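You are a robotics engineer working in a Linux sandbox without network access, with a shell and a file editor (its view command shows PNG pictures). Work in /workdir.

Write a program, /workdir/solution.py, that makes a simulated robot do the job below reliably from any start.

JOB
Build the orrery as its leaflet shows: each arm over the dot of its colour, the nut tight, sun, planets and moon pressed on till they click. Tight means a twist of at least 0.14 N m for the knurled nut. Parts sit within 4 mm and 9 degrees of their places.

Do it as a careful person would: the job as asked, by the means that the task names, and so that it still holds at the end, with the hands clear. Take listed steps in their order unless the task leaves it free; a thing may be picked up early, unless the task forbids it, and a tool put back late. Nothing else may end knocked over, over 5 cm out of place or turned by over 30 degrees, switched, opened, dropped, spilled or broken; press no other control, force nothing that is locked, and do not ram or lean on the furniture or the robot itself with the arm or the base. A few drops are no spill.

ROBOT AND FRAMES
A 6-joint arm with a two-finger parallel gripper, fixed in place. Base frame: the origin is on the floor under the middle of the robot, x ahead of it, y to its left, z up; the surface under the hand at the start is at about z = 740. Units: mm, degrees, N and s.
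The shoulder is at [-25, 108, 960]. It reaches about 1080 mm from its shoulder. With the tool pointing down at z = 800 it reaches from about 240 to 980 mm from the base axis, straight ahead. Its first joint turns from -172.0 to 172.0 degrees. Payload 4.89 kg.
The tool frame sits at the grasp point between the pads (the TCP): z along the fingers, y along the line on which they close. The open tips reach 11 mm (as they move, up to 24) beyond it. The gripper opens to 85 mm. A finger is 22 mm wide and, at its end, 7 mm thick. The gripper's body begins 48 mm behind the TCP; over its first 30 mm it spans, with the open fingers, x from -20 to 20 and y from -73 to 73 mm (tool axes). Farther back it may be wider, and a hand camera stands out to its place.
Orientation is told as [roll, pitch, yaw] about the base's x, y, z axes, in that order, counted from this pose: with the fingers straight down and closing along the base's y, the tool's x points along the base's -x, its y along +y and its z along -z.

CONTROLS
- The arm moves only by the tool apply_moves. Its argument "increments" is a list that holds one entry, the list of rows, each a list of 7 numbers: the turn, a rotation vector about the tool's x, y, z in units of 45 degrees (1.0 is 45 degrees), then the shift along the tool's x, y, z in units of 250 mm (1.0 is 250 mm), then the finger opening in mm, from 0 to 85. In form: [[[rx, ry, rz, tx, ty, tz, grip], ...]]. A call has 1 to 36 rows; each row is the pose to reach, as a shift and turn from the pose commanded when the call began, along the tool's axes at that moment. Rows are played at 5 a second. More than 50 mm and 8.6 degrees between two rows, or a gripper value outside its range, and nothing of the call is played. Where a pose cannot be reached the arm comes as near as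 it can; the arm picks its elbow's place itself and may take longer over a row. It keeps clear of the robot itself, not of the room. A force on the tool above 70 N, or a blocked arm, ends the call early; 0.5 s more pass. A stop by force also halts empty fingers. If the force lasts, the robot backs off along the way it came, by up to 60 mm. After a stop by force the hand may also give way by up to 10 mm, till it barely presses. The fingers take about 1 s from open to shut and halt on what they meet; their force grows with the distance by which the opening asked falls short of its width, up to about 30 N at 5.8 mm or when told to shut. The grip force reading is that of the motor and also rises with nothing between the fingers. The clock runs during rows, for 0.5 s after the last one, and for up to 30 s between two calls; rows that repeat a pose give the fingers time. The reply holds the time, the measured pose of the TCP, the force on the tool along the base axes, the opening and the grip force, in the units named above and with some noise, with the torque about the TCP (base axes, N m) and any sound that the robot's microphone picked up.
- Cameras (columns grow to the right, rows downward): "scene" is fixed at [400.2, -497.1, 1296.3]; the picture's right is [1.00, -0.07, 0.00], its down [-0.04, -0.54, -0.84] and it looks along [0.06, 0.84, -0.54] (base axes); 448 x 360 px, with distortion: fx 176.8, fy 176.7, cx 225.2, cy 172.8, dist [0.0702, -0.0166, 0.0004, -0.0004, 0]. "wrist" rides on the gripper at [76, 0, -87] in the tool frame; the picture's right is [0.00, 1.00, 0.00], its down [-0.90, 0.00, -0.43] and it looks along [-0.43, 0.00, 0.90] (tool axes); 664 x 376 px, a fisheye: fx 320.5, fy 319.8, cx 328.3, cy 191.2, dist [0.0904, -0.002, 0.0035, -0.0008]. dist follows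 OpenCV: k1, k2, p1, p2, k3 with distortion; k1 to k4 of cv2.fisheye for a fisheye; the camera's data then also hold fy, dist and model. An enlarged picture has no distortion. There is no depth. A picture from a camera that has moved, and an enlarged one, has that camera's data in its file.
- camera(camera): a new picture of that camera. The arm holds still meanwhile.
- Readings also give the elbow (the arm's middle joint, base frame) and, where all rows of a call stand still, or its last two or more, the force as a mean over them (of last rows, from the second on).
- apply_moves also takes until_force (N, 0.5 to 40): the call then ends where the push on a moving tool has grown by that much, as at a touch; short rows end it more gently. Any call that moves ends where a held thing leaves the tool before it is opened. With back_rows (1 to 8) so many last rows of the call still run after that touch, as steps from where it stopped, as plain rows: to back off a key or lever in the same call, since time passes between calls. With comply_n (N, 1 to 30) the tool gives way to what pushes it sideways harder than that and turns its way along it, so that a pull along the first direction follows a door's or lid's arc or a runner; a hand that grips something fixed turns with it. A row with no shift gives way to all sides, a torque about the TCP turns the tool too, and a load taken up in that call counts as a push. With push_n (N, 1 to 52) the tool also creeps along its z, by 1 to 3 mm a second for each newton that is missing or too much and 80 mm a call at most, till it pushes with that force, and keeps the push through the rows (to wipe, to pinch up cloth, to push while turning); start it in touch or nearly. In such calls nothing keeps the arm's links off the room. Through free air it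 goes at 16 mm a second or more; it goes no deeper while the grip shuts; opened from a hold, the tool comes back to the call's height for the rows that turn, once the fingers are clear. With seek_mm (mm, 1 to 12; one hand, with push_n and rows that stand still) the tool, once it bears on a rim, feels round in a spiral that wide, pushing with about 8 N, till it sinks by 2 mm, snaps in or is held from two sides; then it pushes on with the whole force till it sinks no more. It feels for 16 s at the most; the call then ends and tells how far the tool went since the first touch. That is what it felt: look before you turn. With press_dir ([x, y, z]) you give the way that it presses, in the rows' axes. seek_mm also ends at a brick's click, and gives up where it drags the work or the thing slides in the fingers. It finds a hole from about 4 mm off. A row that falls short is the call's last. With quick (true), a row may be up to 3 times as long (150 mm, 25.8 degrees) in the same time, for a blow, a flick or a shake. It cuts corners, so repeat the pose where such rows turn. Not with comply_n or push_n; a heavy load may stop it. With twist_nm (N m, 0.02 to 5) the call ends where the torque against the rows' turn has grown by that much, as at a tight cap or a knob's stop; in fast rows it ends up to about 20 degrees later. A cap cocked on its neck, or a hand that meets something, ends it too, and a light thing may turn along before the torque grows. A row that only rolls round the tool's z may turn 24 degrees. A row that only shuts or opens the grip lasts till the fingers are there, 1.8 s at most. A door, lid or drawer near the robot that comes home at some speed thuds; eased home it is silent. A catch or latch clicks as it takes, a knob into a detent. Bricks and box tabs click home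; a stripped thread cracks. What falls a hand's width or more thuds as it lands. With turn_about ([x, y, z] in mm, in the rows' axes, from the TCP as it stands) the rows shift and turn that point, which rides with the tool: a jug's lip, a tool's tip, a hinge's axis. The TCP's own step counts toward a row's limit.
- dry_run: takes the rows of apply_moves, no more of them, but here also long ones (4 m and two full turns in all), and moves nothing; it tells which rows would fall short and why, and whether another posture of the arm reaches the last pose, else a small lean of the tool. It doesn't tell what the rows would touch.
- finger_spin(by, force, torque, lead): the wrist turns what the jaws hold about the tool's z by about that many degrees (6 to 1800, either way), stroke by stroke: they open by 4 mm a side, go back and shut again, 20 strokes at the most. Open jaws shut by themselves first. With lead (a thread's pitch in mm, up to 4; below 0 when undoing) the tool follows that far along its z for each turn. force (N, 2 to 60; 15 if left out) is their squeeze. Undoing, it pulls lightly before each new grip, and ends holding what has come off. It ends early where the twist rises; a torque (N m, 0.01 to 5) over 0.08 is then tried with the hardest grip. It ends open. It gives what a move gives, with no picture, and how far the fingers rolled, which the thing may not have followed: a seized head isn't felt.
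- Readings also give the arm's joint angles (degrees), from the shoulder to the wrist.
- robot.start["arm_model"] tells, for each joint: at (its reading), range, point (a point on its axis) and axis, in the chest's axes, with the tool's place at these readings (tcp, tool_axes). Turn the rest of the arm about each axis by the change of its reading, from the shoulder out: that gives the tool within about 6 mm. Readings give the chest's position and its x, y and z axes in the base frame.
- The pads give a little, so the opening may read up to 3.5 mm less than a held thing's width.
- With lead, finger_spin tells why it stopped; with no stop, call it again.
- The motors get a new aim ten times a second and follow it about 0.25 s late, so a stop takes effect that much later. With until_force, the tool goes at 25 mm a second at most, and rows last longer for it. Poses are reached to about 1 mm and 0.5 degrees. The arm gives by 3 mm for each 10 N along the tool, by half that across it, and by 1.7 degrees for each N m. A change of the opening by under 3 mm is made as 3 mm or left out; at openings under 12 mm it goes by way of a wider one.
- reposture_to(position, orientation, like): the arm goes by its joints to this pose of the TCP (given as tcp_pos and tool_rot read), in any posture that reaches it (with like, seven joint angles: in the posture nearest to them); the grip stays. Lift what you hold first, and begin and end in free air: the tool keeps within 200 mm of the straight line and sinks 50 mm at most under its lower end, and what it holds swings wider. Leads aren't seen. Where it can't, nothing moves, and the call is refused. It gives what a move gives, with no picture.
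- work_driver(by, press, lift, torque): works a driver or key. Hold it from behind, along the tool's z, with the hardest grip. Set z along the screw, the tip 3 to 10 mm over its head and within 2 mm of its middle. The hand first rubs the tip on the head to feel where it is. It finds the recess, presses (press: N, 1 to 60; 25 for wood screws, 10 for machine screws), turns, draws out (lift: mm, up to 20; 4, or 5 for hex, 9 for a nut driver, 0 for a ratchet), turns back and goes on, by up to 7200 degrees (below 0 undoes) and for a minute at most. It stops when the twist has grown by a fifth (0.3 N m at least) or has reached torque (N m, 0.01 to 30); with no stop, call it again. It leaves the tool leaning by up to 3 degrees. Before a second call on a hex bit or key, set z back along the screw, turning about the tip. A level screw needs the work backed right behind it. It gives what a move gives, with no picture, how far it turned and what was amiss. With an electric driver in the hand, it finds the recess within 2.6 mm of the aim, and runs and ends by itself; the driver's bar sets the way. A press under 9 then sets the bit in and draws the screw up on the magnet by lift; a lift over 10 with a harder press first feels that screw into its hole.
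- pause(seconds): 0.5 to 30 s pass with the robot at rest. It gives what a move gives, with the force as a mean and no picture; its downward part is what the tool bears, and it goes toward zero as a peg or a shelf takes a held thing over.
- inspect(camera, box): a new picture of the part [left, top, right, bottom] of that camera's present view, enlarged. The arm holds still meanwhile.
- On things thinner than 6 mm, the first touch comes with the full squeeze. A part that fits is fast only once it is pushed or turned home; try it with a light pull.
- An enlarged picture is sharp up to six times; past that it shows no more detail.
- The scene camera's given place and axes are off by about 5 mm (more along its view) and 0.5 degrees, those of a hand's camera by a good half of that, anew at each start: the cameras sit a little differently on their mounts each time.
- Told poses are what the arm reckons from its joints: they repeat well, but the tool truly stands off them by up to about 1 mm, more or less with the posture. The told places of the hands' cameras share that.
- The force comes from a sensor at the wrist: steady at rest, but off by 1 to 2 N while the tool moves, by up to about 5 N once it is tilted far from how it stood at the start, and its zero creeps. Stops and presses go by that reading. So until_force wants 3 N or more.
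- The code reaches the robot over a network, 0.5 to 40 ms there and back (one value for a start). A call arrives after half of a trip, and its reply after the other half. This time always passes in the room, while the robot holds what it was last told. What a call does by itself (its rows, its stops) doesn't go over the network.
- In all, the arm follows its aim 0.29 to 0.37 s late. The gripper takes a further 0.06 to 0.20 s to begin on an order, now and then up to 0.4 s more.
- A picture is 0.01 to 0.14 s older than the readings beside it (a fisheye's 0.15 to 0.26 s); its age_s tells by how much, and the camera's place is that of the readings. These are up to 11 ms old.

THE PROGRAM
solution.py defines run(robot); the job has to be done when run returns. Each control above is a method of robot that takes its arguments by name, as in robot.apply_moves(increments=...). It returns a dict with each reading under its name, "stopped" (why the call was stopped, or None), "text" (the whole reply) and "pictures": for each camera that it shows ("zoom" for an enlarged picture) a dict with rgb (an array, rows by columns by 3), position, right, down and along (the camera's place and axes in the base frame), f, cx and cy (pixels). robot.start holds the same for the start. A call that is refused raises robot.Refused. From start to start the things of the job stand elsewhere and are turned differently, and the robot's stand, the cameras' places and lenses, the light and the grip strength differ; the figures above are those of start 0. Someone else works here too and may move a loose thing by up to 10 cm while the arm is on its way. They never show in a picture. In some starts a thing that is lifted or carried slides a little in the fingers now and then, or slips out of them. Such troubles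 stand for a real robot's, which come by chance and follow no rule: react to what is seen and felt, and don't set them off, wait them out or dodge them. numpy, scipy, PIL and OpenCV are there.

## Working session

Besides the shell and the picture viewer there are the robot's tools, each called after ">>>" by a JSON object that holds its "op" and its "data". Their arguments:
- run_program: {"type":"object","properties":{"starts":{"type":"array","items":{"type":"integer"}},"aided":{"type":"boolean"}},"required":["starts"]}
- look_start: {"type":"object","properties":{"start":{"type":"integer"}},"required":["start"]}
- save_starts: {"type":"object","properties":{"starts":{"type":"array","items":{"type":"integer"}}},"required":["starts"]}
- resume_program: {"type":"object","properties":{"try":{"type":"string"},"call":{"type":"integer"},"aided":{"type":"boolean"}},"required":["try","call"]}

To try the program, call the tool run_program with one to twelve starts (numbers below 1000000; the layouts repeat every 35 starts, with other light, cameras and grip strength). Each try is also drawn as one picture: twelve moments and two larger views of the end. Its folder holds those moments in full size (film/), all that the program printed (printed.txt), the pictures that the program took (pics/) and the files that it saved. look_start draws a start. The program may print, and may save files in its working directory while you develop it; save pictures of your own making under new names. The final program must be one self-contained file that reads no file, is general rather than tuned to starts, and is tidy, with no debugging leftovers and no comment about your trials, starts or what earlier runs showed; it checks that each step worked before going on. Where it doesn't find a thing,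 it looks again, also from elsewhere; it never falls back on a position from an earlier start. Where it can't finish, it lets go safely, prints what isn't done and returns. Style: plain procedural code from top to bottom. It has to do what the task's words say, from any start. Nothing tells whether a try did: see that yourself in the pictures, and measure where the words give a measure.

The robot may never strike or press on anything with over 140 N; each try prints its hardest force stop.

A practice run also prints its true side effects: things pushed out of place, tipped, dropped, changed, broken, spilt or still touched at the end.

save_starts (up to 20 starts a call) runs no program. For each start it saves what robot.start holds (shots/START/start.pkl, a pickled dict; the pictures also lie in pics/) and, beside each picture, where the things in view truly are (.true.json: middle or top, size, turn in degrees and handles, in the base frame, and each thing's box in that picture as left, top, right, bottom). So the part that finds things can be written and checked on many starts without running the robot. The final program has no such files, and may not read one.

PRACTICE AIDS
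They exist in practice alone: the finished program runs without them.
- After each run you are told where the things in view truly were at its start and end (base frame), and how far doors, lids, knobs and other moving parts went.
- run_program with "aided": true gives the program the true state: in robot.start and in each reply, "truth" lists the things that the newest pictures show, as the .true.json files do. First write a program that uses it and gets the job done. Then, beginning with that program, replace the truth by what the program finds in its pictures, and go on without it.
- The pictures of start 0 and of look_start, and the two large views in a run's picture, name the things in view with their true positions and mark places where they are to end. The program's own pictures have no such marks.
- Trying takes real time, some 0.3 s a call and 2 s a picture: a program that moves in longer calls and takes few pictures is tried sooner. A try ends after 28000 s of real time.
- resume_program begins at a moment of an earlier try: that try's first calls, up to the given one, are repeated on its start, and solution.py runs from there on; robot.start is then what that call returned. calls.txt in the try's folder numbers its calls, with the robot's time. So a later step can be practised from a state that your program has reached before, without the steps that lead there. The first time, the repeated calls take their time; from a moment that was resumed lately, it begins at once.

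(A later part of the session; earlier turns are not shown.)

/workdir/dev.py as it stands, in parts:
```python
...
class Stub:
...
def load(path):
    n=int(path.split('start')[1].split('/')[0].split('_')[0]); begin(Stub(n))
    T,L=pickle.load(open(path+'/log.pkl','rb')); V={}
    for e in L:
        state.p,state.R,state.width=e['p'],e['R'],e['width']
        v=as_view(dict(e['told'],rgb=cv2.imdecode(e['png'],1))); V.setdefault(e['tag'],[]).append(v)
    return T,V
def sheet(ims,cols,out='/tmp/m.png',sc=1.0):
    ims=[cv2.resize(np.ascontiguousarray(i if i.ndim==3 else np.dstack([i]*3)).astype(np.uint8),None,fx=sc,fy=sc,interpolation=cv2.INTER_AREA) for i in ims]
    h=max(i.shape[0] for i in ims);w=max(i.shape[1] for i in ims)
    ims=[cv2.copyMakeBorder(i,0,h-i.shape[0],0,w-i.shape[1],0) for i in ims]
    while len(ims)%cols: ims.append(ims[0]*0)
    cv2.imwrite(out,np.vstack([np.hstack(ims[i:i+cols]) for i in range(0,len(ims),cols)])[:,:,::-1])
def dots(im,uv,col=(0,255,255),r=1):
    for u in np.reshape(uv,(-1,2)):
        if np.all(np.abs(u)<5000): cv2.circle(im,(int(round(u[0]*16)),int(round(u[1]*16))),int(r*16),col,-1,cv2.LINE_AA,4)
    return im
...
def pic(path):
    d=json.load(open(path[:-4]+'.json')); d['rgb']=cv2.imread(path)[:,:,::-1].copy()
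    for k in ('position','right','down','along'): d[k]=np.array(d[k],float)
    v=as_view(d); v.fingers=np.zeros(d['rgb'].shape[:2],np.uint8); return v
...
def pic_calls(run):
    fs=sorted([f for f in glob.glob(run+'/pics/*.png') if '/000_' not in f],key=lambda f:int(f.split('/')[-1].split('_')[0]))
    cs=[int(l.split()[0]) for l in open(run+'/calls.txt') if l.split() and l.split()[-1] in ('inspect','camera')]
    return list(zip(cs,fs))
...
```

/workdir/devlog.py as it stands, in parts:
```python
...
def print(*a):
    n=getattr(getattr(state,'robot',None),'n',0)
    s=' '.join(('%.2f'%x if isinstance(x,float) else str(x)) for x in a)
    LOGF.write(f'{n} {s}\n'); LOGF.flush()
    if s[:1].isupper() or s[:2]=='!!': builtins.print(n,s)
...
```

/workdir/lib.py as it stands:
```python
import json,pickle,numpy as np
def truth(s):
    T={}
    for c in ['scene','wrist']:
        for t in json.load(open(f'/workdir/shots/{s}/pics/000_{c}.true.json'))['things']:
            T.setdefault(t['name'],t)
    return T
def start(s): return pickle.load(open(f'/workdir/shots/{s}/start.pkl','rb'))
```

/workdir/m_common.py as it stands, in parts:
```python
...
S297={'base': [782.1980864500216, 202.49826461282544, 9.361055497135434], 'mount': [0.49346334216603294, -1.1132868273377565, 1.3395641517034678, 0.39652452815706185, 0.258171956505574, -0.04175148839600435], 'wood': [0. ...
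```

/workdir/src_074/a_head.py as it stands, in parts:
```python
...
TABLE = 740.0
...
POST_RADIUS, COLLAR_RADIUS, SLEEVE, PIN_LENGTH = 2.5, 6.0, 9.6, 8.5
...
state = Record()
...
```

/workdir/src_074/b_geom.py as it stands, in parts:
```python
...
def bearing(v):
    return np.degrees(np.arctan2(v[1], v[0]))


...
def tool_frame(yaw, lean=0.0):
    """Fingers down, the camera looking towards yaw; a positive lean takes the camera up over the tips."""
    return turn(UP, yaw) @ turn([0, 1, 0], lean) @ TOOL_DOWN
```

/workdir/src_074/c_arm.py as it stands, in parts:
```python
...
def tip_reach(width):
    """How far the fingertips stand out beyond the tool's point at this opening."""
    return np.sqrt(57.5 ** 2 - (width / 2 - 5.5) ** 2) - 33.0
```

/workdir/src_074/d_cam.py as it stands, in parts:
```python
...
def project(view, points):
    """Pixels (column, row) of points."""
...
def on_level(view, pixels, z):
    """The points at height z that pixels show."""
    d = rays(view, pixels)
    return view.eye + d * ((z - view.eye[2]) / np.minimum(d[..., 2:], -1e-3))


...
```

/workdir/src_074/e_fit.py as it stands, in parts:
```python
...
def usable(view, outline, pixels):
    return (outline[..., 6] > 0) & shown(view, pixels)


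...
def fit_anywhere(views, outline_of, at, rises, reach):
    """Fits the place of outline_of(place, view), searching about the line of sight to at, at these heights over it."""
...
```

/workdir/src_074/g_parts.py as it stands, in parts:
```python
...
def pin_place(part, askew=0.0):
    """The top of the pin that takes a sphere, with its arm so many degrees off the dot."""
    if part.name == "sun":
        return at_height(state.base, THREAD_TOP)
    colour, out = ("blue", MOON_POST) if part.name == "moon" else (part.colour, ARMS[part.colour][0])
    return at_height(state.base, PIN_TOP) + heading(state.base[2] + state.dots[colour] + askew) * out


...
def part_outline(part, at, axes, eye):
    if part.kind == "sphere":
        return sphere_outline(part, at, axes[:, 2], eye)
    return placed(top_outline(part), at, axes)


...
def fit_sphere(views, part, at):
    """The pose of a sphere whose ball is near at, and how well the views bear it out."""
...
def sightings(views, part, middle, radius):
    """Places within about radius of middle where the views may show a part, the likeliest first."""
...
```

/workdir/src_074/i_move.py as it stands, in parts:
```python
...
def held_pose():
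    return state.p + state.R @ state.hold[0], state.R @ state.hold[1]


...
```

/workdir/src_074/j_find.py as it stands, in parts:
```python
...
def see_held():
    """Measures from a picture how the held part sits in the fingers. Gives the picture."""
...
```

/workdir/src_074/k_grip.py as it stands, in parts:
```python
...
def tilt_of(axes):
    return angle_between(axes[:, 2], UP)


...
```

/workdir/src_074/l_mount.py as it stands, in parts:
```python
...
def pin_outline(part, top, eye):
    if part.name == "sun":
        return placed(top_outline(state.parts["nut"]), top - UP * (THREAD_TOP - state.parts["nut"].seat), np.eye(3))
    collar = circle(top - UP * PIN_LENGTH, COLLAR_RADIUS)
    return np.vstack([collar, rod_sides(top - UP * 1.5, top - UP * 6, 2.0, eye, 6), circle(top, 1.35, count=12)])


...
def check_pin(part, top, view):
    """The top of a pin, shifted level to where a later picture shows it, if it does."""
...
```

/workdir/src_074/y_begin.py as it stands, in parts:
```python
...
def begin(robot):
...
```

```bash
cd /workdir && cat > t_moon.py <<'E'
from dev import *
exec(open('m_common.py').read())
run='runs/074_start297'; begin(Stub(297)); S=S297
state.base,state.mount,state.wood,state.dots=np.array(S['base']),np.array(S['mount']),np.array(S['wood'],np.float32),S['dots']
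pc=dict(pic_calls(run)); part=state.parts['moon']; top=pin_place(part); print('nominal',top, part.radius,part.stem,part.width,PIN_LENGTH)
f=lambda x,view: pin_outline(part,x,view.eye)
V=[pic(pc[512]),pic(pc[514])]
F=[fit_anywhere(V,f,pin_place(part,a),np.arange(-6,7.0),8) for a in (0,-4.5,4.5)]; print(F)
ims=[]
top=F[0][0]
v3=pic(pc[516]); 
t2=check_pin(part,top,v3); print(t2)
for v in V+[v3]:
    im=v.rgb.copy(); dots(im,project(v,f(top,v)[:,:3]),(0,255,255),1.2); dots(im,project(v,f(t2,v)[:,:3]),(255,0,0),1.2); ims.append(im)
ims.append(pic('runs/075_start297/pics/580_zoom.png').rgb)
V0=[pic(pc[504]),pic(pc[506])]
print(v3.eye, vars(state.lens).keys(), vars(v3).keys())
sheet(ims,2,sc=1)
E
python3 t_moon.py; cat src/d_cam.py | head -90; cat src/c_arm.py
```

```text
nominal [896.65 221.37 882.  ] 6.0 15.6 12.0 8.5
[(array([895.92, 222.58, 883.15]), np.float64(0.8515625)), (array([899.02, 220.19, 876.74]), np.float64(0.59375)), (array([895.92, 222.58, 883.14]), np.float64(0.8515625))]
pin again 0.953125 [ 0.27  0.08 -0.01]
[896.19 222.65 883.14]
[ 820.33  217.45 1019.51] dict_keys(['centre', 'focal', 'dist', 'rgb', 'eye', 'axes']) dict_keys(['rgb', 'told', 'centre', 'focal', 'dist', 'p', 'R', 'width', 'eye', 'axes', 'fingers', 'lab'])
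# ---------------------------------------------------------------- pictures

def as_view(picture):
    """A picture with its camera's place, corrected for how the camera sits on its mount."""
    view = Record(rgb=picture["rgb"], told=picture, centre=np.array([picture["cx"], picture["cy"]]),
                  focal=np.array([picture["f"], picture.get("fy", picture["f"])]),
                  dist=picture.get("dist"), p=state.p, R=state.R, width=state.width)
    remount(view, state.mount)
    return view


def remount(view, mount):
    axes = np.array([view.told["right"], view.told["down"], view.told["along"]], float).T
    view.eye = view.told["position"] + axes @ mount[:3]
    view.axes = axes @ Rotation.from_rotvec(mount[3:], degrees=True).as_matrix()


def fisheye_radius(angle, k):
    return angle * (1 + angle ** 2 * (k[0] + angle ** 2 * (k[1] + angle ** 2 * (k[2] + angle ** 2 * k[3]))))


def project(view, points):
    """Pixels (column, row) of points."""
    v = (points - view.eye) @ view.axes
    if view.dist is None:
        return v[..., :2] / np.maximum(v[..., 2:], 1e-3) * view.focal + view.centre
    off = np.maximum(length(v[..., :2]), 1e-9)
    radius = fisheye_radius(np.minimum(np.arctan2(off, v[..., 2]), 1.4), view.dist)
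    return v[..., :2] * (radius / off)[..., None] * view.focal + view.centre


def rays(view, pixels):
    """Unit directions in which pixels look."""
    flat = (np.asarray(pixels, float) - view.centre) / view.focal
    off = np.maximum(length(flat), 1e-9)
    if view.dist is not None:
        angles = np.linspace(0, 1.4, 400)
        flat = flat * (np.tan(np.interp(off, fisheye_radius(angles, view.dist), angles)) / off)[..., None]
    return unit(np.concatenate([flat, np.ones_like(flat[..., :1])], -1) @ view.axes.T)


def on_level(view, pixels, z):
    """The points at height z that pixels show."""
    d = rays(view, pixels)
    return view.eye + d * ((z - view.eye[2]) / np.minimum(d[..., 2:], -1e-3))


def sample(image, pixels):
    """Image values at pixels, which may lie between whole ones."""
    flat = np.asarray(pixels, np.float32).reshape(-1, 2)
    padded = np.resize(flat, ((len(flat) // 1024 + 1) * 1024, 2)).reshape(-1, 1024, 2)
    values = cv2.remap(image, padded, None, cv2.INTER_LINEAR, borderMode=cv2.BORDER_REPLICATE)
    return values.reshape(-1, *image.shape[2:])[:len(flat)].reshape(np.shape(pixels)[:-1] + image.shape[2:])


def in_picture(view, pixels, margin=0.0):
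    size = np.array(view.rgb.shape[1::-1])
    return np.all((pixels >= margin) & (pixels <= size - 1 - margin), -1)


def read_camera(start):
    """The wrist camera's lens and its told place on the tool."""
    view = as_view(start["pictures"]["wrist"])
    return Record(centre=view.centre, focal=view.focal, dist=view.dist, rgb=view.rgb,
                  eye=state.R.T @ (view.eye - state.p), axes=state.R.T @ view.axes)


def camera_at(p, R):
    """The wrist camera as it would stand with the tool at this pose."""
    lens = state.lens
    return Record(centre=lens.centre, focal=lens.focal, dist=lens.dist, rgb=lens.rgb,
                  eye=p + R @ lens.eye, axes=R @ lens.axes)


def wide_view():
    return as_view(state.robot.camera(camera="wrist")["pictures"]["wrist"])


def close_view(point, radius):
    """An enlarged picture of all within radius of a point."""
    camera = camera_at(state.p, state.R)
    half = min(max(camera.focal[0] * radius / length(point - camera.eye), 40), 185)
    size = np.array(camera.rgb.shape[1::-1])
    middle = np.clip(project(camera, point), half, size - half)
    box = [int(round(v)) for v in (*(middle - half), *(middle + half))]
    return as_view(state.robot.inspect(camera="wrist", box=box)["pictures"]["zoom"])


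def viewing_pose(point, distance, yaw, lean, raised=0.0):
    """The pose from which the camera sees point, raised by so many degrees from the picture's middle."""
# ---------------------------------------------------------------- the arm

def read_arm_model(start):
    """Link lengths and joint ranges of the arm."""
    model = start["arm_model"]
    point = np.array(model["point"]) + start["chest position"]
    side = np.array(model["axis"][1])
    down = np.array(model["tool_axes"])[:, 2]
    wrist = point[6] + down * ((point[5] - point[6]) @ down)

    def flat(v):
        return length(v - side * (v @ side))

    return Record(origin=point[0], upper=flat(point[3] - point[1]), fore=flat(point[4] - point[3]),
                  knuckle=flat(wrist - point[4]), offset=(wrist - point[0]) @ side,
                  inset=(wrist - point[4]) @ side,
                  hand=length(np.array(model["tcp"]) + start["chest position"] - wrist),
                  ranges=np.array(model["range"])[[0, 1, 3, 4, 5, 6]])


def posture(p, R):
    """Joint angles for a pose, the slack left in reach, and points along the wrist and forearm."""
    arm, z = state.arm, R[:, 2]
    wrist = p - arm.hand * z
    v = wrist - arm.origin
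    pan = bearing(v) - np.degrees(np.arcsin(min(1.0, arm.offset / max(length(v[:2]), 1e-6))))
    out, side = heading(pan), heading(pan + 90)
    ahead = unit(np.cross(z, side))
    knuckle = wrist - arm.knuckle * ahead
    far, high = (knuckle - arm.origin) @ out, knuckle[2] - arm.origin[2]
    span = np.hypot(far, high)
    bend = np.arccos(np.clip((span ** 2 - arm.upper ** 2 - arm.fore ** 2) / (2 * arm.upper * arm.fore), -1, 1))
    lift = np.arctan2(far, high) - np.arctan2(arm.fore * np.sin(bend), arm.upper + arm.fore * np.cos(bend))
    pitch = np.degrees(lift + bend - np.arctan2(ahead @ out, ahead[2])) + 90
    roll = np.degrees(np.arctan2(np.cross(ahead, -R[:, 0]) @ z, -R[:, 0] @ ahead))
    joints = np.array([pan, np.degrees(lift), np.degrees(bend), pitch, angle_between(z, side), roll])
    elbow = arm.origin + arm.upper * (np.sin(lift) * out + np.cos(lift) * UP) + (arm.offset - arm.inset) * side
    return Record(joints=joints, slack=arm.upper + arm.fore - span,
                  chain=np.array([wrist, knuckle, knuckle - arm.inset * side, elbow]))


def pan_of(point):
    return bearing(point - state.arm.origin)


def reachable(p, R, slack=6.0):
    """Whether the arm takes a pose with this much to spare, both in reach and before it meets itself or its stand."""
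    pose = posture(p, R)
    pan, lift, bend, pitch, side, _ = pose.joints
    low, high = state.arm.ranges.T
    margin = np.array([3, 3, 3, 3, 3, 2.5])
    room_to_fold = min(157.5 - bend, 250 - pitch, lift - np.interp(pan, [20, 30], [-30, -18]))
    clear_of_stand = length((p - state.arm.origin)[:2]) > np.interp(pan_of(p), [45, 75], [300, 375])
    return bool(min(pose.slack, 1.5 * room_to_fold) > slack and clear_of_stand and 18 < side < 162
                and np.all(pose.joints > low + margin) and np.all(pose.joints < high - margin))


def between(p0, R0, p1, R1, share):
    """A pose on the straight way between two poses, on which the last joint turns evenly."""
    p = p0 + (p1 - p0) * share
    R = turn(np.cross(R0[:, 2], R1[:, 2]), angle_between(R0[:, 2], R1[:, 2]) * share) @ R0
    roll = posture(p0, R0).joints[5] * (1 - share) + posture(p1, R1).joints[5] * share
    return p, turn(R[:, 2], roll - posture(p, R).joints[5]) @ R


def take_readings(reply, asked=None):
    """Notes a reply, and where the arm now aims: near the asked pose if it got there, else where it stands."""
    state.reply = reply
    state.p = np.array(reply["tcp_pos"], float)
    state.R = Rotation.from_euler("xyz", reply["tool_rot"], degrees=True).as_matrix() @ TOOL_DOWN
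    state.width = reply["grip_width"]
    state.force = np.array(reply.get("mean force", reply["ft_force"]), float) #dbg
    state.heard += str(reply.get("heard", ""))
    state.aim = state.p, state.R
    if asked is not None and length(asked[0] - state.p) < 1.6:
        slip = Rotation.from_matrix(state.R @ asked[1].T).as_rotvec()
        state.aim = asked[0] + 0.25 * (state.p - asked[0]), Rotation.from_rotvec(0.4 * slip).as_matrix() @ asked[1]
    return reply


def play(poses, **options):
    """Plays poses, one a row. Tells whether all of them were played."""
    p0, R0 = state.aim
    rows = [[*Rotation.from_matrix(R0.T @ R).as_rotvec(degrees=True) / 45, *R0.T @ (p - p0) / 250, state.grip]
            for p, R in poses]
    if "press_dir" in options:
        options["press_dir"] = (R0.T @ options["press_dir"]).tolist()
    reply = state.robot.apply_moves(increments=[np.array(rows).tolist()], **options)
    done = not reply["stopped"] and "out of reach" not in reply["text"]
    take_readings(reply, poses[-1] if done and "push_n" not in options and "comply_n" not in options else None)
    part = state.held
    if part and state.width < 1:
        part.at, part.fell, state.held = at_height(state.p, TABLE), True, None
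        raise Trouble(f"the {part.name} is no longer in the fingers")
    if part and "left the tool" in reply["text"]:
        stand(4)
    return done


def straight_way(p0, R0, p1, R1, step):
    """Poses on the way between two poses, both included, at most step mm and one row's turn apart."""
    count = max(1, int(np.ceil(length(p1 - p0) / step)))
    while True:
        poses = [between(p0, R0, p1, R1, i / count) for i in range(count + 1)]
        largest = np.degrees(max(Rotation.from_matrix(a[1].T @ b[1]).magnitude() for a, b in zip(poses, poses[1:])))
        if largest < 7.8:
            return poses
        count = int(count * largest / 7.8) + 1


def follow(poses, **options):
    """Plays any number of poses and comes to rest at the last. Tells whether it got there."""
    return all(play(poses[i:i + 34] + poses[i:i + 34][-1:] * 2, **options) for i in range(0, len(poses), 34))


def move(p, R=None, step=45.0, **options):
    return follow(straight_way(*state.aim, p, state.aim[1] if R is None else R, step)[1:], **options)


def stand(rows, **options):
    return play([state.aim] * rows, **options)


def set_grip(width):
    state.grip = float(np.clip(width, 0, 85))
    stand(2)


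def tip_reach(width):
    """How far the fingertips stand out beyond the tool's point at this opening."""
    return np.sqrt(57.5 ** 2 - (width / 2 - 5.5) ** 2) - 33.0
```

View /tmp/m.png

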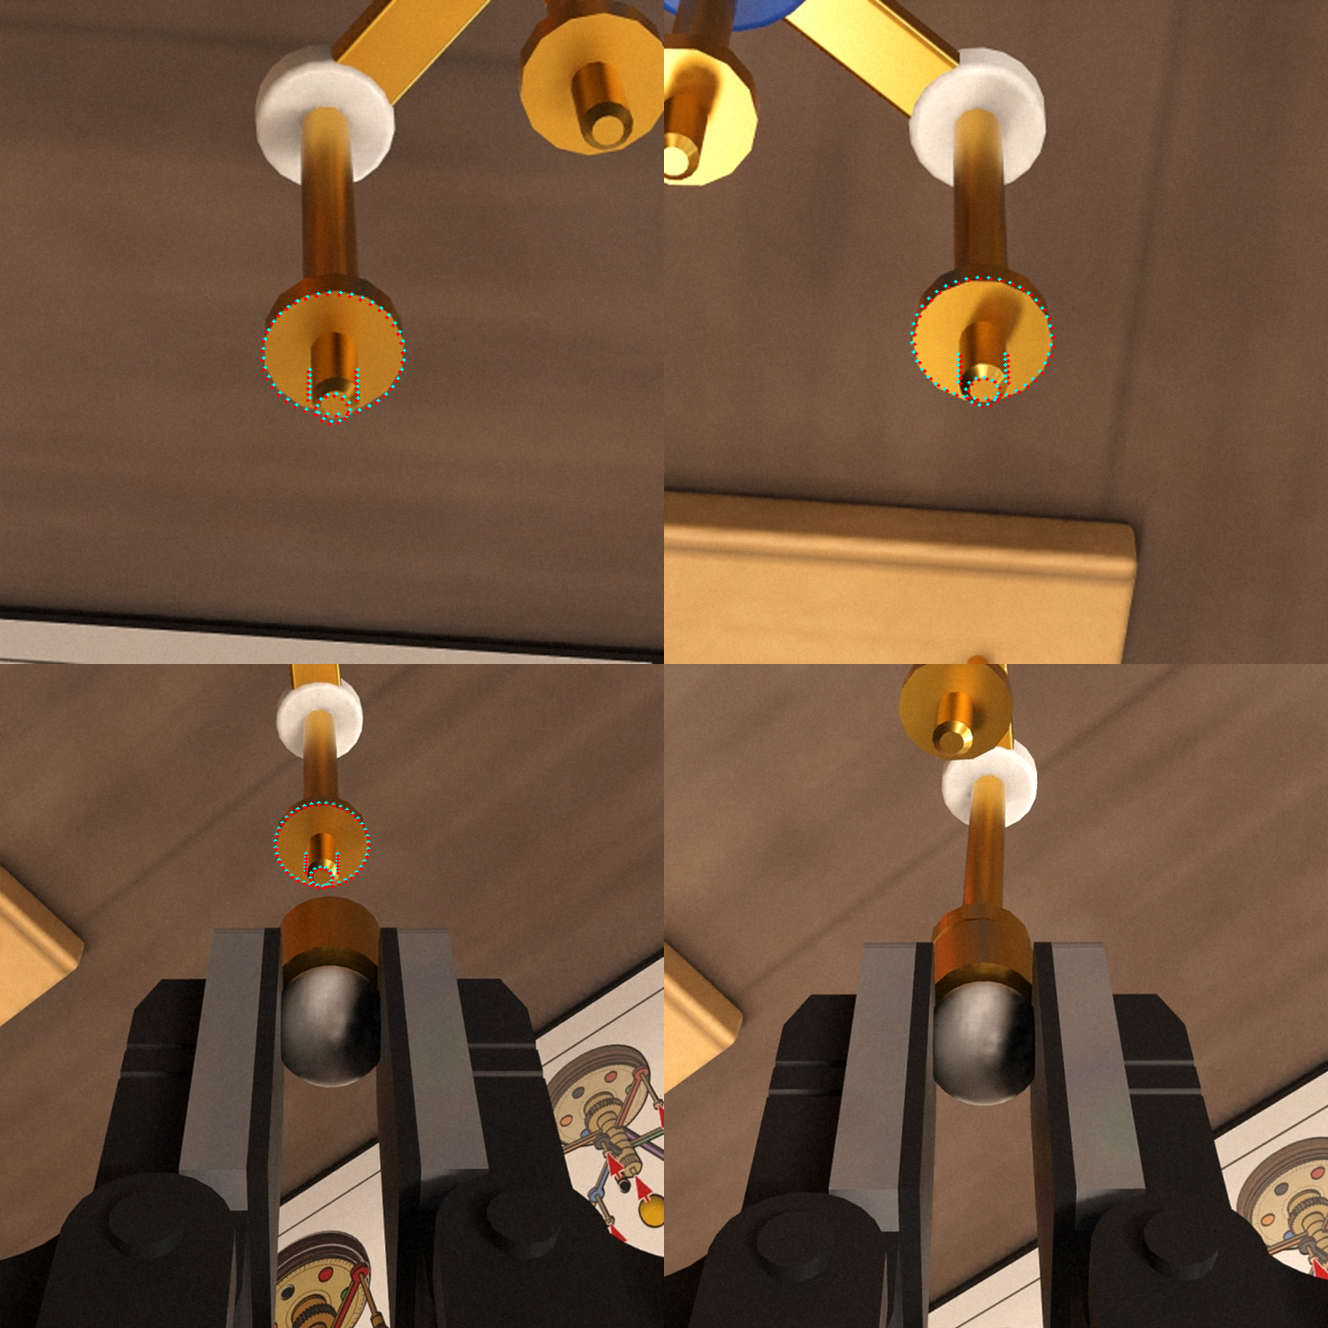

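```bash
cd /workdir && sed -n 93,125p src/e_fit.py; sed -n 147,175p src/e_fit.py; sed -n 1,70p src/e_fit.py; sed -n 1,160p src/g_parts.py
```

```text
    left, peak, right = (slope[rows, best + i] for i in (-1, 0, 1))
    fraction = np.clip(0.5 * (right - left) / (2 * peak - left - right + 1e-6), -1, 1)
    offset = steps[best] + (steps[1] - steps[0]) * fraction
    weight = (merit.max(1) > 0) * usable(view, outline, pixels) * np.clip((peak - 1.2) / 4, 0, 1)
    return Record(pixels=pixels + normals * offset[:, None], normals=normals, weight=weight, scale=scale,
                  seen=usable(view, outline, pixels))


def fit_outline(views, outline_of, guess, reaches=(1.2, 0.6, 0.4), doubt=5.0):
    """Moves the parameters of outline_of(parameters, view) till it lies on the pictures' edges.

    doubt tells how far each parameter may be from the guess. Gives the parameters and the share
    of the outline that then lies on an edge.
    """
    guess = values = np.array(guess, float)
    for reach in reaches:
        found = [find_edges(view, outline_of(values, view), reach) for view in views]

        def gaps(x):
            return [((project(view, outline_of(x, view)[:, :3]) - edges.pixels) * edges.normals).sum(1) * edges.scale
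                    for view, edges in zip(views, found)]

        def costs(x):
            off = np.concatenate(gaps(x)) * weight / (0.3 * reach)
            return np.r_[0.3 * reach * np.sign(off) * np.sqrt(np.log1p(off ** 2)), 0.15 * (x - guess) / doubt]

        weight = np.concatenate([edges.weight for edges in found])
        values = least_squares(costs, values, max_nfev=12).x
    seen = np.concatenate([edges.seen for edges in found])
    near = np.abs(np.concatenate(gaps(values))) < max(0.25, 0.8 * found[0].scale)
    return values, (near & (weight > 0.25)).sum() / max(seen.sum(), 0.3 * len(seen))


def finger_mask(view):
    """Where the fingers are in a picture."""
    if not hasattr(view, "fingers"):
        view.fingers = np.zeros(view.rgb.shape[:2], np.uint8)
        for mirror in ([1, 1, 1], [1, -1, 1]):
            for low, high in hand_boxes(view.width):
                corners = np.array(np.meshgrid(*zip(np.array(low) - 0.7, np.array(high) + 0.7))).reshape(3, -1).T
                pixels = project(view, view.p + (corners * mirror) @ view.R.T)
                cv2.fillConvexPoly(view.fingers, cv2.convexHull(np.clip(pixels, -9000, 9000).astype(np.int32)), 1)
    return view.fingers


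def shown(view, pixels, margin=3):
    """Which pixels lie in the picture and clear of the fingers."""
    return in_picture(view, pixels, margin) & (sample(finger_mask(view), pixels) == 0)


def level_grid(corner, count, step, z):
    """Points of a square grid; x grows along a row and y from row to row."""
    grid, steps = np.full((count, count, 3), z, np.float32), np.arange(count) * step
    grid[..., 0], grid[..., 1] = corner[0] + steps, corner[1] + steps[:, None]
    return grid


def grid_pixels(view, grid):
    return np.concatenate([project(view, grid[i:i + 40]).astype(np.float32) for i in range(0, len(grid), 40)])


def disc(radius):
# ---------------------------------------------------------------- fitting outlines to pictures
# An outline is an array of rows [x, y, z, tx, ty, tz, shown]: points on an edge, its direction there,
# and 0 where the thing itself hides the point.

def across(axis):
    """Two unit vectors square to axis and to each other."""
    first = unit(np.cross(axis, [0.31, 0.93, 0.17]))
    return first, np.cross(unit(axis), first)


def circle(centre, radius, axis=UP, count=40):
    u, v = across(axis)
    a = np.linspace(0, 2 * np.pi, count, endpoint=False)[:, None]
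    cos, sin = np.cos(a), np.sin(a)
    return np.hstack([centre + radius * (cos * u + sin * v), cos * v - sin * u, np.ones_like(a)])


def line(a, b, count=8):
    return np.hstack([np.linspace(a, b, count), np.tile([*unit(np.subtract(b, a)), 1.0], (count, 1))])


def hexagon(centre, flats, count=5):
    corners = centre + heading(30 + 60.0 * np.arange(7)) * flats / np.sqrt(3)
    return np.vstack([line(a + (b - a) * 0.15, a + (b - a) * 0.85, count) for a, b in zip(corners, corners[1:])])


def placed(outline, at, axes):
    return np.hstack([outline[:, :3] @ axes.T + at, outline[:, 3:6] @ axes.T, outline[:, 6:]])


def ball_rim(centre, radius, eye, count=48):
    back = radius / length(eye - centre)
    return circle(centre + (eye - centre) * back ** 2, radius * np.sqrt(1 - back ** 2), eye - centre, count)


def rod_sides(a, b, radius, eye, count=8):
    side = unit(np.cross(b - a, eye - a)) * radius
    return np.vstack([line(a + side, b + side, count), line(a - side, b - side, count)])


def colours(view):
    """The picture in Lab, lightly smoothed."""
    if not hasattr(view, "lab"):
        view.lab = cv2.cvtColor(cv2.GaussianBlur(view.rgb.astype(np.float32) / 255, (0, 0), 1.0), cv2.COLOR_RGB2Lab)
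    return view.lab


def outline_pixels(view, outline):
    """Where an outline falls in a picture, and its normals there."""
    pixels = project(view, outline[..., :3])
    along = unit(project(view, outline[..., :3] + 0.05 * outline[..., 3:6]) - pixels)
    return pixels, along[..., ::-1] * [1, -1]


def usable(view, outline, pixels):
    return (outline[..., 6] > 0) & shown(view, pixels)


def edge_score(view, outline, spread=1.5):
    """How well outlines (the last two axes) lie on edges of the picture, from 0 to 1."""
    lab = colours(view)
    pixels, normals = outline_pixels(view, outline)
    over = length(sample(lab, pixels + spread * normals) - sample(lab, pixels - spread * normals))
    sideways = spread * normals[..., ::-1] * [1, -1]
    along = length(sample(lab, pixels + sideways) - sample(lab, pixels - sideways))
    strength = np.maximum(over - along - 0.5, 0)
    seen = usable(view, outline, pixels)
    return (seen * strength / (strength + 4)).sum(-1) / np.maximum(seen.sum(-1), 0.5 * outline[..., 6].sum(-1) + 1)


# ---------------------------------------------------------------- the parts
# A ring (gear, arm, nut) is at the middle of its underside, a sphere at the middle of its ball.
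# Its axes have z upwards as it is mounted, and x along an arm's bar or towards a flat of the hole.

def drum(radius, low, high, x=0.0):
    """Points on an upright cylinder."""
    flat = np.mgrid[-radius:radius:2.0, -radius:radius:2.0, 0:1].reshape(3, -1).T
    rim = heading(np.linspace(0, 360, int(3 * radius) + 3)) * radius
    return [x, 0, 0] + np.vstack([flat[length(flat) < radius] + UP * z for z in (low, high)]
                                 + [rim + UP * z for z in np.linspace(low, high, int((high - low) / 6) + 2)])


def globe(radius, count):
    """Points on a ball."""
    z = np.linspace(-1, 1, count)[:, None]
    return radius * (heading(137.508 * np.arange(count)) * np.sqrt(1 - z ** 2) + UP * z)


def make_arm(colour):
    reach, height = ARMS[colour]
    posts = [reach] + [MOON_POST] * (colour == "blue")
    collar = height - PIN_LENGTH
    shape = [drum(HUB_RADIUS, 0, 12)] + [drum(4, 0, BAR_HEIGHT, x) for x in np.arange(15, posts[-1], 5.0)]
    for x, foot in zip(posts, (FOOT_RADIUS, 7.2)):
        shape += [drum(foot, 0, BAR_HEIGHT, x), drum(POST_RADIUS, 0, height, x),
                  drum(COLLAR_RADIUS, collar - 3, collar, x)]
    return Record(name=colour + " arm", kind="arm", colour=colour, width=2 * HUB_RADIUS, height=12.0,
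                  reach=reach, posts=posts, collar=collar, shape=np.vstack(shape))


def make_sphere(name):
    colour, radius = SPHERES[name]
    stem, sleeve, brim = radius + SLEEVE, 8.0 if name == "sun" else 6.0, 20.0 if colour == "purple" else 0.0
    shape = [globe(0.96 * radius, int(4 * radius ** 2)), drum(sleeve, -stem, -radius), drum(max(brim, 1.0), -0.8, 0.8)]
    return Record(name=name, kind="sphere", colour=colour, width=2 * max(radius, brim), radius=radius, stem=stem,
                  sleeve=sleeve, brim=brim, shape=np.vstack(shape))


def make_parts():
    """The parts by name, in the order in which they are mounted."""
    gear = Record(name="gear", kind="gear", width=54.0, height=10.0, shape=np.vstack([drum(27, 0, 6), drum(13, 0, 10)]))
    nut = Record(name="nut", kind="nut", width=27.0, height=12.0, shape=drum(13.5, 0, 12))
    rings = [gear, *map(make_arm, ARMS), nut]
    for i, ring in enumerate(rings):
        ring.seat, ring.pivot = SEAT + sum(below.height for below in rings[:i]), getattr(ring, "reach", 0.0)
    parts = rings + [make_sphere(name) for name in SPHERES]
    for part in parts:
        part.at, part.axes, part.mounted, part.fell = None, np.eye(3), False, False
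        part.tries, part.failed = 0, []
    return {part.name: part for part in parts}


def cloud(part, at, axes):
    return part.shape @ axes.T + at


def on_table(part, spot, axes):
    """Where a part with these axes is when it rests on a spot of the table."""
    return at_height(spot, TABLE - cloud(part, np.zeros(3), axes)[:, 2].min())


def mounted_pose(part):
    """Where a part belongs on the orrery."""
    if part.kind != "sphere":
        yaw = state.base[2] + (state.dots[part.colour] if part.kind == "arm" else 0)
        return at_height(state.base, part.seat), turn(UP, yaw)
    return pin_place(part) + UP * (part.stem - PIN_LENGTH), np.eye(3)


def pin_place(part, askew=0.0):
    """The top of the pin that takes a sphere, with its arm so many degrees off the dot."""
    if part.name == "sun":
        return at_height(state.base, THREAD_TOP)
    colour, out = ("blue", MOON_POST) if part.name == "moon" else (part.colour, ARMS[part.colour][0])
    return at_height(state.base, PIN_TOP) + heading(state.base[2] + state.dots[colour] + askew) * out


def top_outline(part):
    """The edges of a ring's upper face, in its own axes."""
    top = UP * part.height
    if part.kind == "nut":
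        return np.vstack([circle(top, 12.5), circle(top, 3.3, count=24)])
    return np.vstack([circle(top, HUB_RADIUS), hexagon(top, HOLE_FLATS)])


def bar_outline(part):
    return np.vstack([line([17, side, BAR_HEIGHT], [part.reach - 13, side, BAR_HEIGHT], 10) for side in (-4, 4)])


def sphere_outline(part, at, axis, eye):
    """The ball's rim (48 points), then the edges of the sleeve and of the planet's ring, as seen from eye."""
    end = at - axis * part.stem
    mouth = np.vstack([circle(end, part.sleeve, axis, 20), circle(end, part.sleeve - 4, axis, 8)])
    if (eye - end) @ axis > 0:
        mouth[:, 6] = (mouth[:, :3] - end) @ (eye - end) > 0
        mouth[20:, 6] = 0
    outline = np.vstack([ball_rim(at, part.radius, eye), mouth,
                         rod_sides(end + axis * 0.7, end + axis * 8, part.sleeve, eye)])
    if part.brim:
        face = axis * np.sign((eye - at) @ axis) * 0.8
        crossing = eye + (outline[:, :3] - eye) * (((at - eye) @ axis) / ((outline[:, :3] - eye) @ axis))[:, None]
        outline[((outline[:, :3] - at) @ face < 0) & (length(crossing - at) < part.brim + 0.5), 6] = 0
        outline = np.vstack([outline, circle(at + face, part.brim, axis, 48)])
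    sight = outline[48:, :3] - eye
    behind = (length(np.cross(unit(sight), at - eye)) < part.radius + 0.4) & (length(sight) > length(at - eye))
    outline[48:][behind, 6] = 0
    return outline


def part_outline(part, at, axes, eye):
    if part.kind == "sphere":
        return sphere_outline(part, at, axes[:, 2], eye)
    return placed(top_outline(part), at, axes)


def fit_part(views, part, at, axes, doubt, reaches=(1.5, 0.9, 0.5, 0.35), frame=np.eye(3), outline=part_outline):
    """Fits a part's pose to pictures. doubt is for three shifts and three turns in the given frame."""
    def pose(x):
        return at + frame @ x[:3], Rotation.from_rotvec(frame @ x[3:], degrees=True).as_matrix() @ axes

    x, quality = fit_outline(views, lambda x, view: outline(part, *pose(x), view.eye), np.zeros(6), reaches,
                             np.array(doubt))
    return *pose(x), quality


def sleeve_foot(part, at, tilt):
    """The height of the lowest point of a sphere's sleeve."""
    return at[2] - part.stem * np.cos(np.radians(tilt)) - part.sleeve * np.sin(np.radians(tilt))


def fit_sphere(views, part, at):
    """The pose of a sphere whose ball is near at, and how well the views bear it out."""
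    def evidence(at, axes):
        foot = sleeve_foot(part, at, angle_between(axes[:, :, 2], UP)) - TABLE
        total = 10 * np.minimum(foot + 1.5, 0) - 1.5 * np.clip(foot, 0, 4)
        for view in views:
            outlines = np.array([sphere_outline(part, at, one[:, 2], view.eye)[48:] for one in axes])
            total += (edge_score(view, outlines, view.focal[0] / 600) - 0.25) * outlines[..., 6].sum(-1)
            sleeves = at - axes[:, None, :, 2] * (part.radius + np.array([3.0, 5.0, 7.0]))[:, None]
            brass = likeness(sample(tints(view), project(view, sleeves)), "brass").mean(1)
            total += (brass - 0.5) * outlines[:, 28:44, 6].sum(-1) / 2
        return total

    def rim(x, view):
        return ball_rim(x, part.radius, view.eye)

    rises, reach = np.arange(max(TABLE + part.radius - 1 - at[2], -26), 27, 2.0), max(part.radius, 7.0)
    centres = [fit_anywhere(views, rim, at, rises, reach)[0]]
    standing = centres[0]
    if part.brim:
        centres.append(fit_outline(views, rim, at, (3.5, 2.0, 1.0, 0.5), 10.0)[0])
        standing = fit_anywhere(views, lambda x, view: sphere_outline(part, x, UP, view.eye), at, rises, 7.0)[0]
    lying = np.array([turn(UP, yaw) @ turn([0, 1, 0], tilt)
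                      for tilt in (45, 58, 68, 77, 86, 97, 109, 128, 148, 162, 175)
                      for yaw in range(0, 360, 6 if tilt < 120 else 15)])
    fits = [fit_part(views, part, standing, np.eye(3), [3, 3, 3, 0.01, 0.01, 0.01])]
    fits += [fit_part(views, part, centre, lying[i], [2, 2, 2, 4, 4, 6], (1.0, 0.6, 0.35))
             for centre in centres for i in np.argsort(-evidence(centre, lying))[:4]]
    merits = [evidence(at, axes[None])[0] + 60 * quality + 6 * (i == 0) for i, (at, axes, quality) in enumerate(fits)]
    return fits[int(np.argmax(merits))]
```

```bash
cd /workdir && cat > t_heldstat.py <<'E'
import glob,re,numpy as np,collections
np.set_printoptions(precision=1,suppress=True,linewidth=200)
D=collections.defaultdict(list)
def vec(s): return [np.array(x.split(),float) for x in re.findall(r'\[([^\]]*)\]',s)]
for f in sorted(glob.glob('runs/0[3-9]*/log.txt')):
    L=open(f).read().splitlines(); name=None; pin=False
    for i,l in enumerate(L):
        m=re.match(r'\d+ take (.*) cost .* lean (\d+)',l)
        if m: name,lean,pin=m.group(1),int(m.group(2)),False
        if ' see pin' in l: pin=True
        if ' see held' in l and pin and name and ('planet' in name or name in('sun','moon')):
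            v=vec(l); nxt=[x for x in L[i:i+12] if ' eased' in x]; on=[x for x in L[i:i+12] if ' on pin' in x]
            if nxt and on: D[name].append(np.r_[lean,v[0],v[1],vec(on[0])[0],vec(nxt[0])[0]]); pin=False
for k,v in D.items():
    v=np.array(v); v=v[v[:,0]==0][:,1:]
    print(k,len(v)); print('  mean',v.mean(0)); print('  sd  ',v.std(0)); print('  min ',v.min(0)); print('  max ',v.max(0)); print('  corr x,z / x,depth',np.corrcoef(v[:,0],v[:,2])[0,1].round(2),np.corrcoef(v[:,0],v[:,-1])[0,1].round(2))
E
python3 t_heldstat.py; ls runs/*/poses.pkl | wc -l
```

```text
black planet 4
  mean [ 0.  -0.2  0.6  0.1 -0.3  0.   0.1 -0.2 -7.   0.2 -0.4 -9.5]
  sd   [0.1 0.4 0.2 0.7 0.1 0.  0.1 0.1 2.3 0.1 0.1 0.9]
  min  [ -0.1  -0.6   0.3  -1.1  -0.4  -0.   -0.1  -0.4  -8.7   0.1  -0.5 -10.6]
  max  [ 0.1  0.2  0.9  0.7 -0.1 -0.   0.2  0.  -3.1  0.4 -0.2 -8. ]
  corr x,z / x,depth -0.76 -0.29
green planet 4
  mean [-0.2  0.1  0.   0.1  0.1  0.  -0.1  0.2 -7.9 -0.8  0.1 -9.1]
  sd   [0.2 0.3 0.3 0.4 0.1 0.  0.5 0.1 0.8 0.3 0.1 0.4]
  min  [-0.4 -0.4 -0.3 -0.2 -0.1 -0.  -0.9  0.1 -8.9 -1.1 -0.  -9.7]
  max  [ 0.1  0.4  0.4  0.8  0.3 -0.   0.6  0.4 -6.8 -0.2  0.3 -8.5]
  corr x,z / x,depth 0.27 -0.57
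moon 4
  mean [  0.2  -0.5   0.2  -0.4  -0.4   0.    0.1   0.   -8.1   0.7  -0.2 -11.3]
  sd   [0.3 0.2 0.2 0.2 0.1 0.  0.4 0.5 1.1 0.2 0.4 0.5]
  min  [ -0.1  -0.8   0.   -0.7  -0.6  -0.   -0.3  -0.8  -8.9   0.4  -0.8 -11.9]
  max  [  0.6  -0.3   0.5  -0.1  -0.3  -0.    0.6   0.6  -6.2   1.    0.3 -10.5]
  corr x,z / x,depth 0.46 0.42
blue planet 4
  mean [-0.5 -0.4  0.9  0.1  0.2  0.   0.5  0.  -5.2  0.2 -0.1 -8.3]
  sd   [0.1 0.1 0.1 0.2 0.  0.  0.2 0.2 0.9 0.1 0.2 0.2]
  min  [-0.7 -0.6  0.8 -0.2  0.2 -0.   0.3 -0.2 -6.2  0.  -0.4 -8.6]
  max  [-0.4 -0.2  1.   0.2  0.3 -0.   0.8  0.4 -4.2  0.3  0.1 -8.1]
  corr x,z / x,depth 0.17 -0.36
red planet 4
  mean [  0.   -0.1  -0.5   0.6  -0.3   0.   -0.5  -0.2  -6.2  -0.9  -0.4 -10.5]
  sd   [0.2 0.2 0.6 1.1 0.2 0.  0.2 0.2 1.7 0.4 0.3 0.6]
  min  [ -0.2  -0.3  -1.5  -0.2  -0.5  -0.   -0.7  -0.6  -7.3  -1.4  -0.7 -11.2]
  max  [ 0.4  0.3  0.2  2.5  0.  -0.  -0.1 -0.  -3.3 -0.4  0.1 -9.6]
  corr x,z / x,depth 0.4 -0.41
orange planet 4
  mean [ -0.2  -0.4   0.3  -0.5   0.2   0.    0.2  -0.1  -8.    0.5  -1.  -10.2]
  sd   [0.1 0.4 0.1 0.6 0.1 0.  0.3 0.3 0.3 0.4 0.3 0.2]
  min  [ -0.3  -0.8   0.1  -1.3   0.1   0.   -0.1  -0.4  -8.3   0.2  -1.3 -10.4]
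  max  [ -0.    0.2   0.4   0.1   0.5   0.    0.7   0.4  -7.6   1.1  -0.6 -10. ]
  corr x,z / x,depth -0.0 -0.56
purple planet 0
  mean [nan nan nan nan nan nan nan nan nan nan nan nan]
  sd   [nan nan nan nan nan nan nan nan nan nan nan nan]
85/workdir/t_heldstat.py:16: RuntimeWarning: Mean of empty slice.
  print(k,len(v)); print('  mean',v.mean(0)); print('  sd  ',v.std(0)); print('  min ',v.min(0)); print('  max ',v.max(0)); print('  corr x,z / x,depth',np.corrcoef(v[:,0],v[:,2])[0,1].round(2),np.corrcoef(v[:,0],v[:,-1])[0,1].round(2))
numpy/_core/_methods.py:136: RuntimeWarning: invalid value encountered in divide
  ret = um.true_divide(
numpy/_core/_methods.py:222: RuntimeWarning: Degrees of freedom <= 0 for slice
  ret = _var(a, axis=axis, dtype=dtype, out=out, ddof=ddof,
numpy/_core/_methods.py:180: RuntimeWarning: invalid value encountered in divide
  arrmean = um.true_divide(arrmean, div, out=arrmean,
numpy/_core/_methods.py:211: RuntimeWarning: invalid value encountered in divide
  ret = um.true_divide(
Traceback (most recent call last):
  File "/workdir/t_heldstat.py", line 16, in <module>
    print(k,len(v)); print('  mean',v.mean(0)); print('  sd  ',v.std(0)); print('  min ',v.min(0)); print('  max ',v.max(0)); print('  corr x,z / x,depth',np.corrcoef(v[:,0],v[:,2])[0,1].round(2),np.corrcoef(v[:,0],v[:,-1])[0,1].round(2))
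                                                                                         ~~~~~^^^
ValueError: zero-size array to reduction operation minimum which has no identity
```

```bash
cd /workdir && cat > t_moon2.py <<'E'
from dev import *
exec(open('m_common.py').read())
run='runs/074_start297'; begin(Stub(297)); S=S297
state.base,state.mount,state.wood,state.dots=np.array(S['base']),np.array(S['mount']),np.array(S['wood'],np.float32),S['dots']
pc=dict(pic_calls(run)); part=state.parts['moon']
V0=[pic(pc[504]),pic(pc[506])]
at0=on_level(V0[0],V0[0].centre,TABLE+21)
for s in sightings(V0,part,at0,50)[:1]:
    f=fit_sphere(V0,part,s.at); print('on table',f[0],tilt_of(f[1]),f[2])
v=pic(pc[516]); d=v.told; print({k:d[k] for k in d if k!='rgb'})
w=json.load(open(run+'/pics/000_wrist.json')) if glob.glob(run+'/pics/000_wrist.json') else None; print(w, state.lens.eye)
R=tool_frame(bearing(d['right'])-90); print(bearing(d['right'])-90)
state.R=R; state.p=d['position']-R@state.lens.eye; state.width=11.9; print(state.p)
v=pic(pc[516]); del v.fingers
close_view=lambda *a: v
state.held=part; state.hold=(np.array([0,0,tip_reach(12)-4.8]),R.T)
ims=[]
def note(tag,views,outline,*a):
    print(tag,*a); im=v.rgb.copy(); o=outline(v); dots(im,project(v,o[usable(v,o,project(v,o[:,:3])),:3]),(0,255,255),1.2); o=part_outline(part,*held_pose(),v.eye);dots(im,project(v,o[o[:,6]>0,:3]),(255,0,0),1.0); ims.append(im[180:480,180:480])
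_fp=fit_part
def fit_part(*a,**k):
    r=_fp(*a,**k); print('fit',R.T@(r[0]-held_pose()[0]),tilt_of(r[1]),r[2]); return r
see_held()
sheet(ims,1,sc=3)
E
python3 t_moon2.py
```

```text
on table [734.99 -50.12 755.14] 7.487453716457488e-05 0.9054054054054054
{'position': array([ 820.8,  217. , 1021.2]), 'right': array([-0.08,  1.  , -0.  ]), 'down': array([0.9 , 0.08, 0.43]), 'along': array([ 0.43,  0.03, -0.9 ]), 'f': 1264.9, 'cx': 331.0, 'cy': 123.0, 'age_s': 0.242}
{'position': [465.1, 148.6, 1093.6], 'right': [-0.0014, 1.0, 0.0044], 'down': [0.9026, -0.0007, 0.4304], 'along': [0.4304, 0.0045, -0.9026], 'f': 320.5, 'cx': 328.3, 'cy': 191.2, 'fy': 319.8, 'dist': [0.0904, -0.002, 0.0035, -0.0008], 'model': 'fisheye', 'age_s': 0.227} [ 75.1   -0.47 -87.6 ]
4.789811749722787
[895.6  223.74 933.6 ]Traceback (most recent call last):
  File "/workdir/t_moon2.py", line 23, in <module>
    see_held()
    ~~~~~~~~^^
  File "/workdir/src/j_find.py", line 215, in see_held
    view = close_view(at + axes[:, 2] * (part.height if part.kind != "sphere" else -3), 33)
  File "/workdir/src/d_cam.py", line 86, in close_view
    return as_view(state.robot.inspect(camera="wrist", box=box)["pictures"]["zoom"])
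                   ^^^^^^^^^^^^^^^^^^^
AttributeError: 'Stub' object has no attribute 'inspect'
```

View /tmp/m.png

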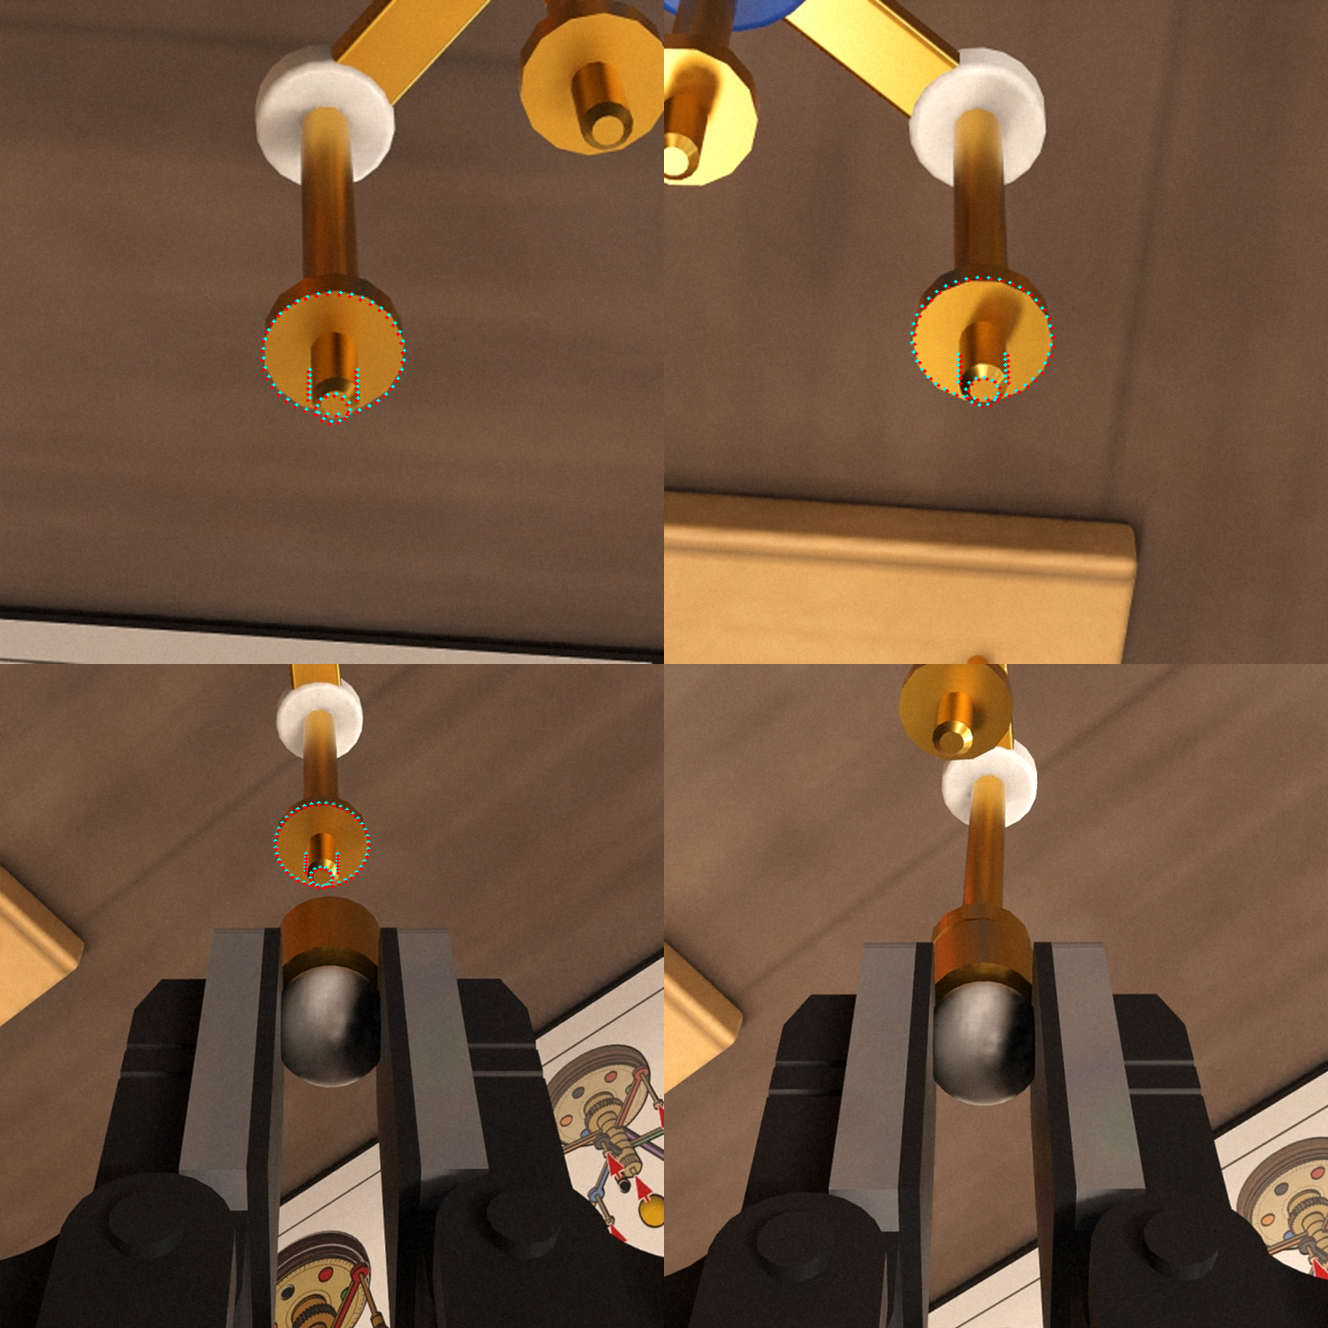

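```bash
cd /workdir && sed -i 's/^from dev import \*/exec(open("dev.py").read())/' t_moon2.py && python3 - <<'E'
s=open('/workdir/t_moon2.py').read()
s=s.replace("R=tool_frame(bearing(d['right'])-90); print(bearing(d['right'])-90)","R=tool_frame(4.7)")
open('/workdir/t_moon2.py','w').write(s)
E
python3 t_moon2.py
```

```text
on table [734.99 -50.12 755.14] 7.487453716457488e-05 0.9054054054054054
{'position': array([ 820.8,  217. , 1021.2]), 'right': array([-0.08,  1.  , -0.  ]), 'down': array([0.9 , 0.08, 0.43]), 'along': array([ 0.43,  0.03, -0.9 ]), 'f': 1264.9, 'cx': 331.0, 'cy': 123.0, 'age_s': 0.242}
{'position': [465.1, 148.6, 1093.6], 'right': [-0.0014, 1.0, 0.0044], 'down': [0.9026, -0.0007, 0.4304], 'along': [0.4304, 0.0045, -0.9026], 'f': 320.5, 'cx': 328.3, 'cy': 191.2, 'fy': 319.8, 'dist': [0.0904, -0.002, 0.0035, -0.0008], 'model': 'fisheye', 'age_s': 0.227} [ 75.1   -0.47 -87.6 ]
[895.61 223.62 933.6 ]
fit [ 0.16  0.13 -0.66] 0.7384506535221691 0.9722222222222222
fit [ 0.16  0.13 -0.66] 0.7384506535221691 0.9722222222222222
fit [ 0.18  0.13 -0.69] 29.568498544928367 0.8787878787878788
fit [-0.25  0.07 -0.06] 0.17622295577665387 0.9444444444444444
held fits [97.22 97.22 64.53 94.44]
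held 0.9722222222222222 [ 0.16  0.13 -0.66] [ 0.67 -0.31  0.  ]
```

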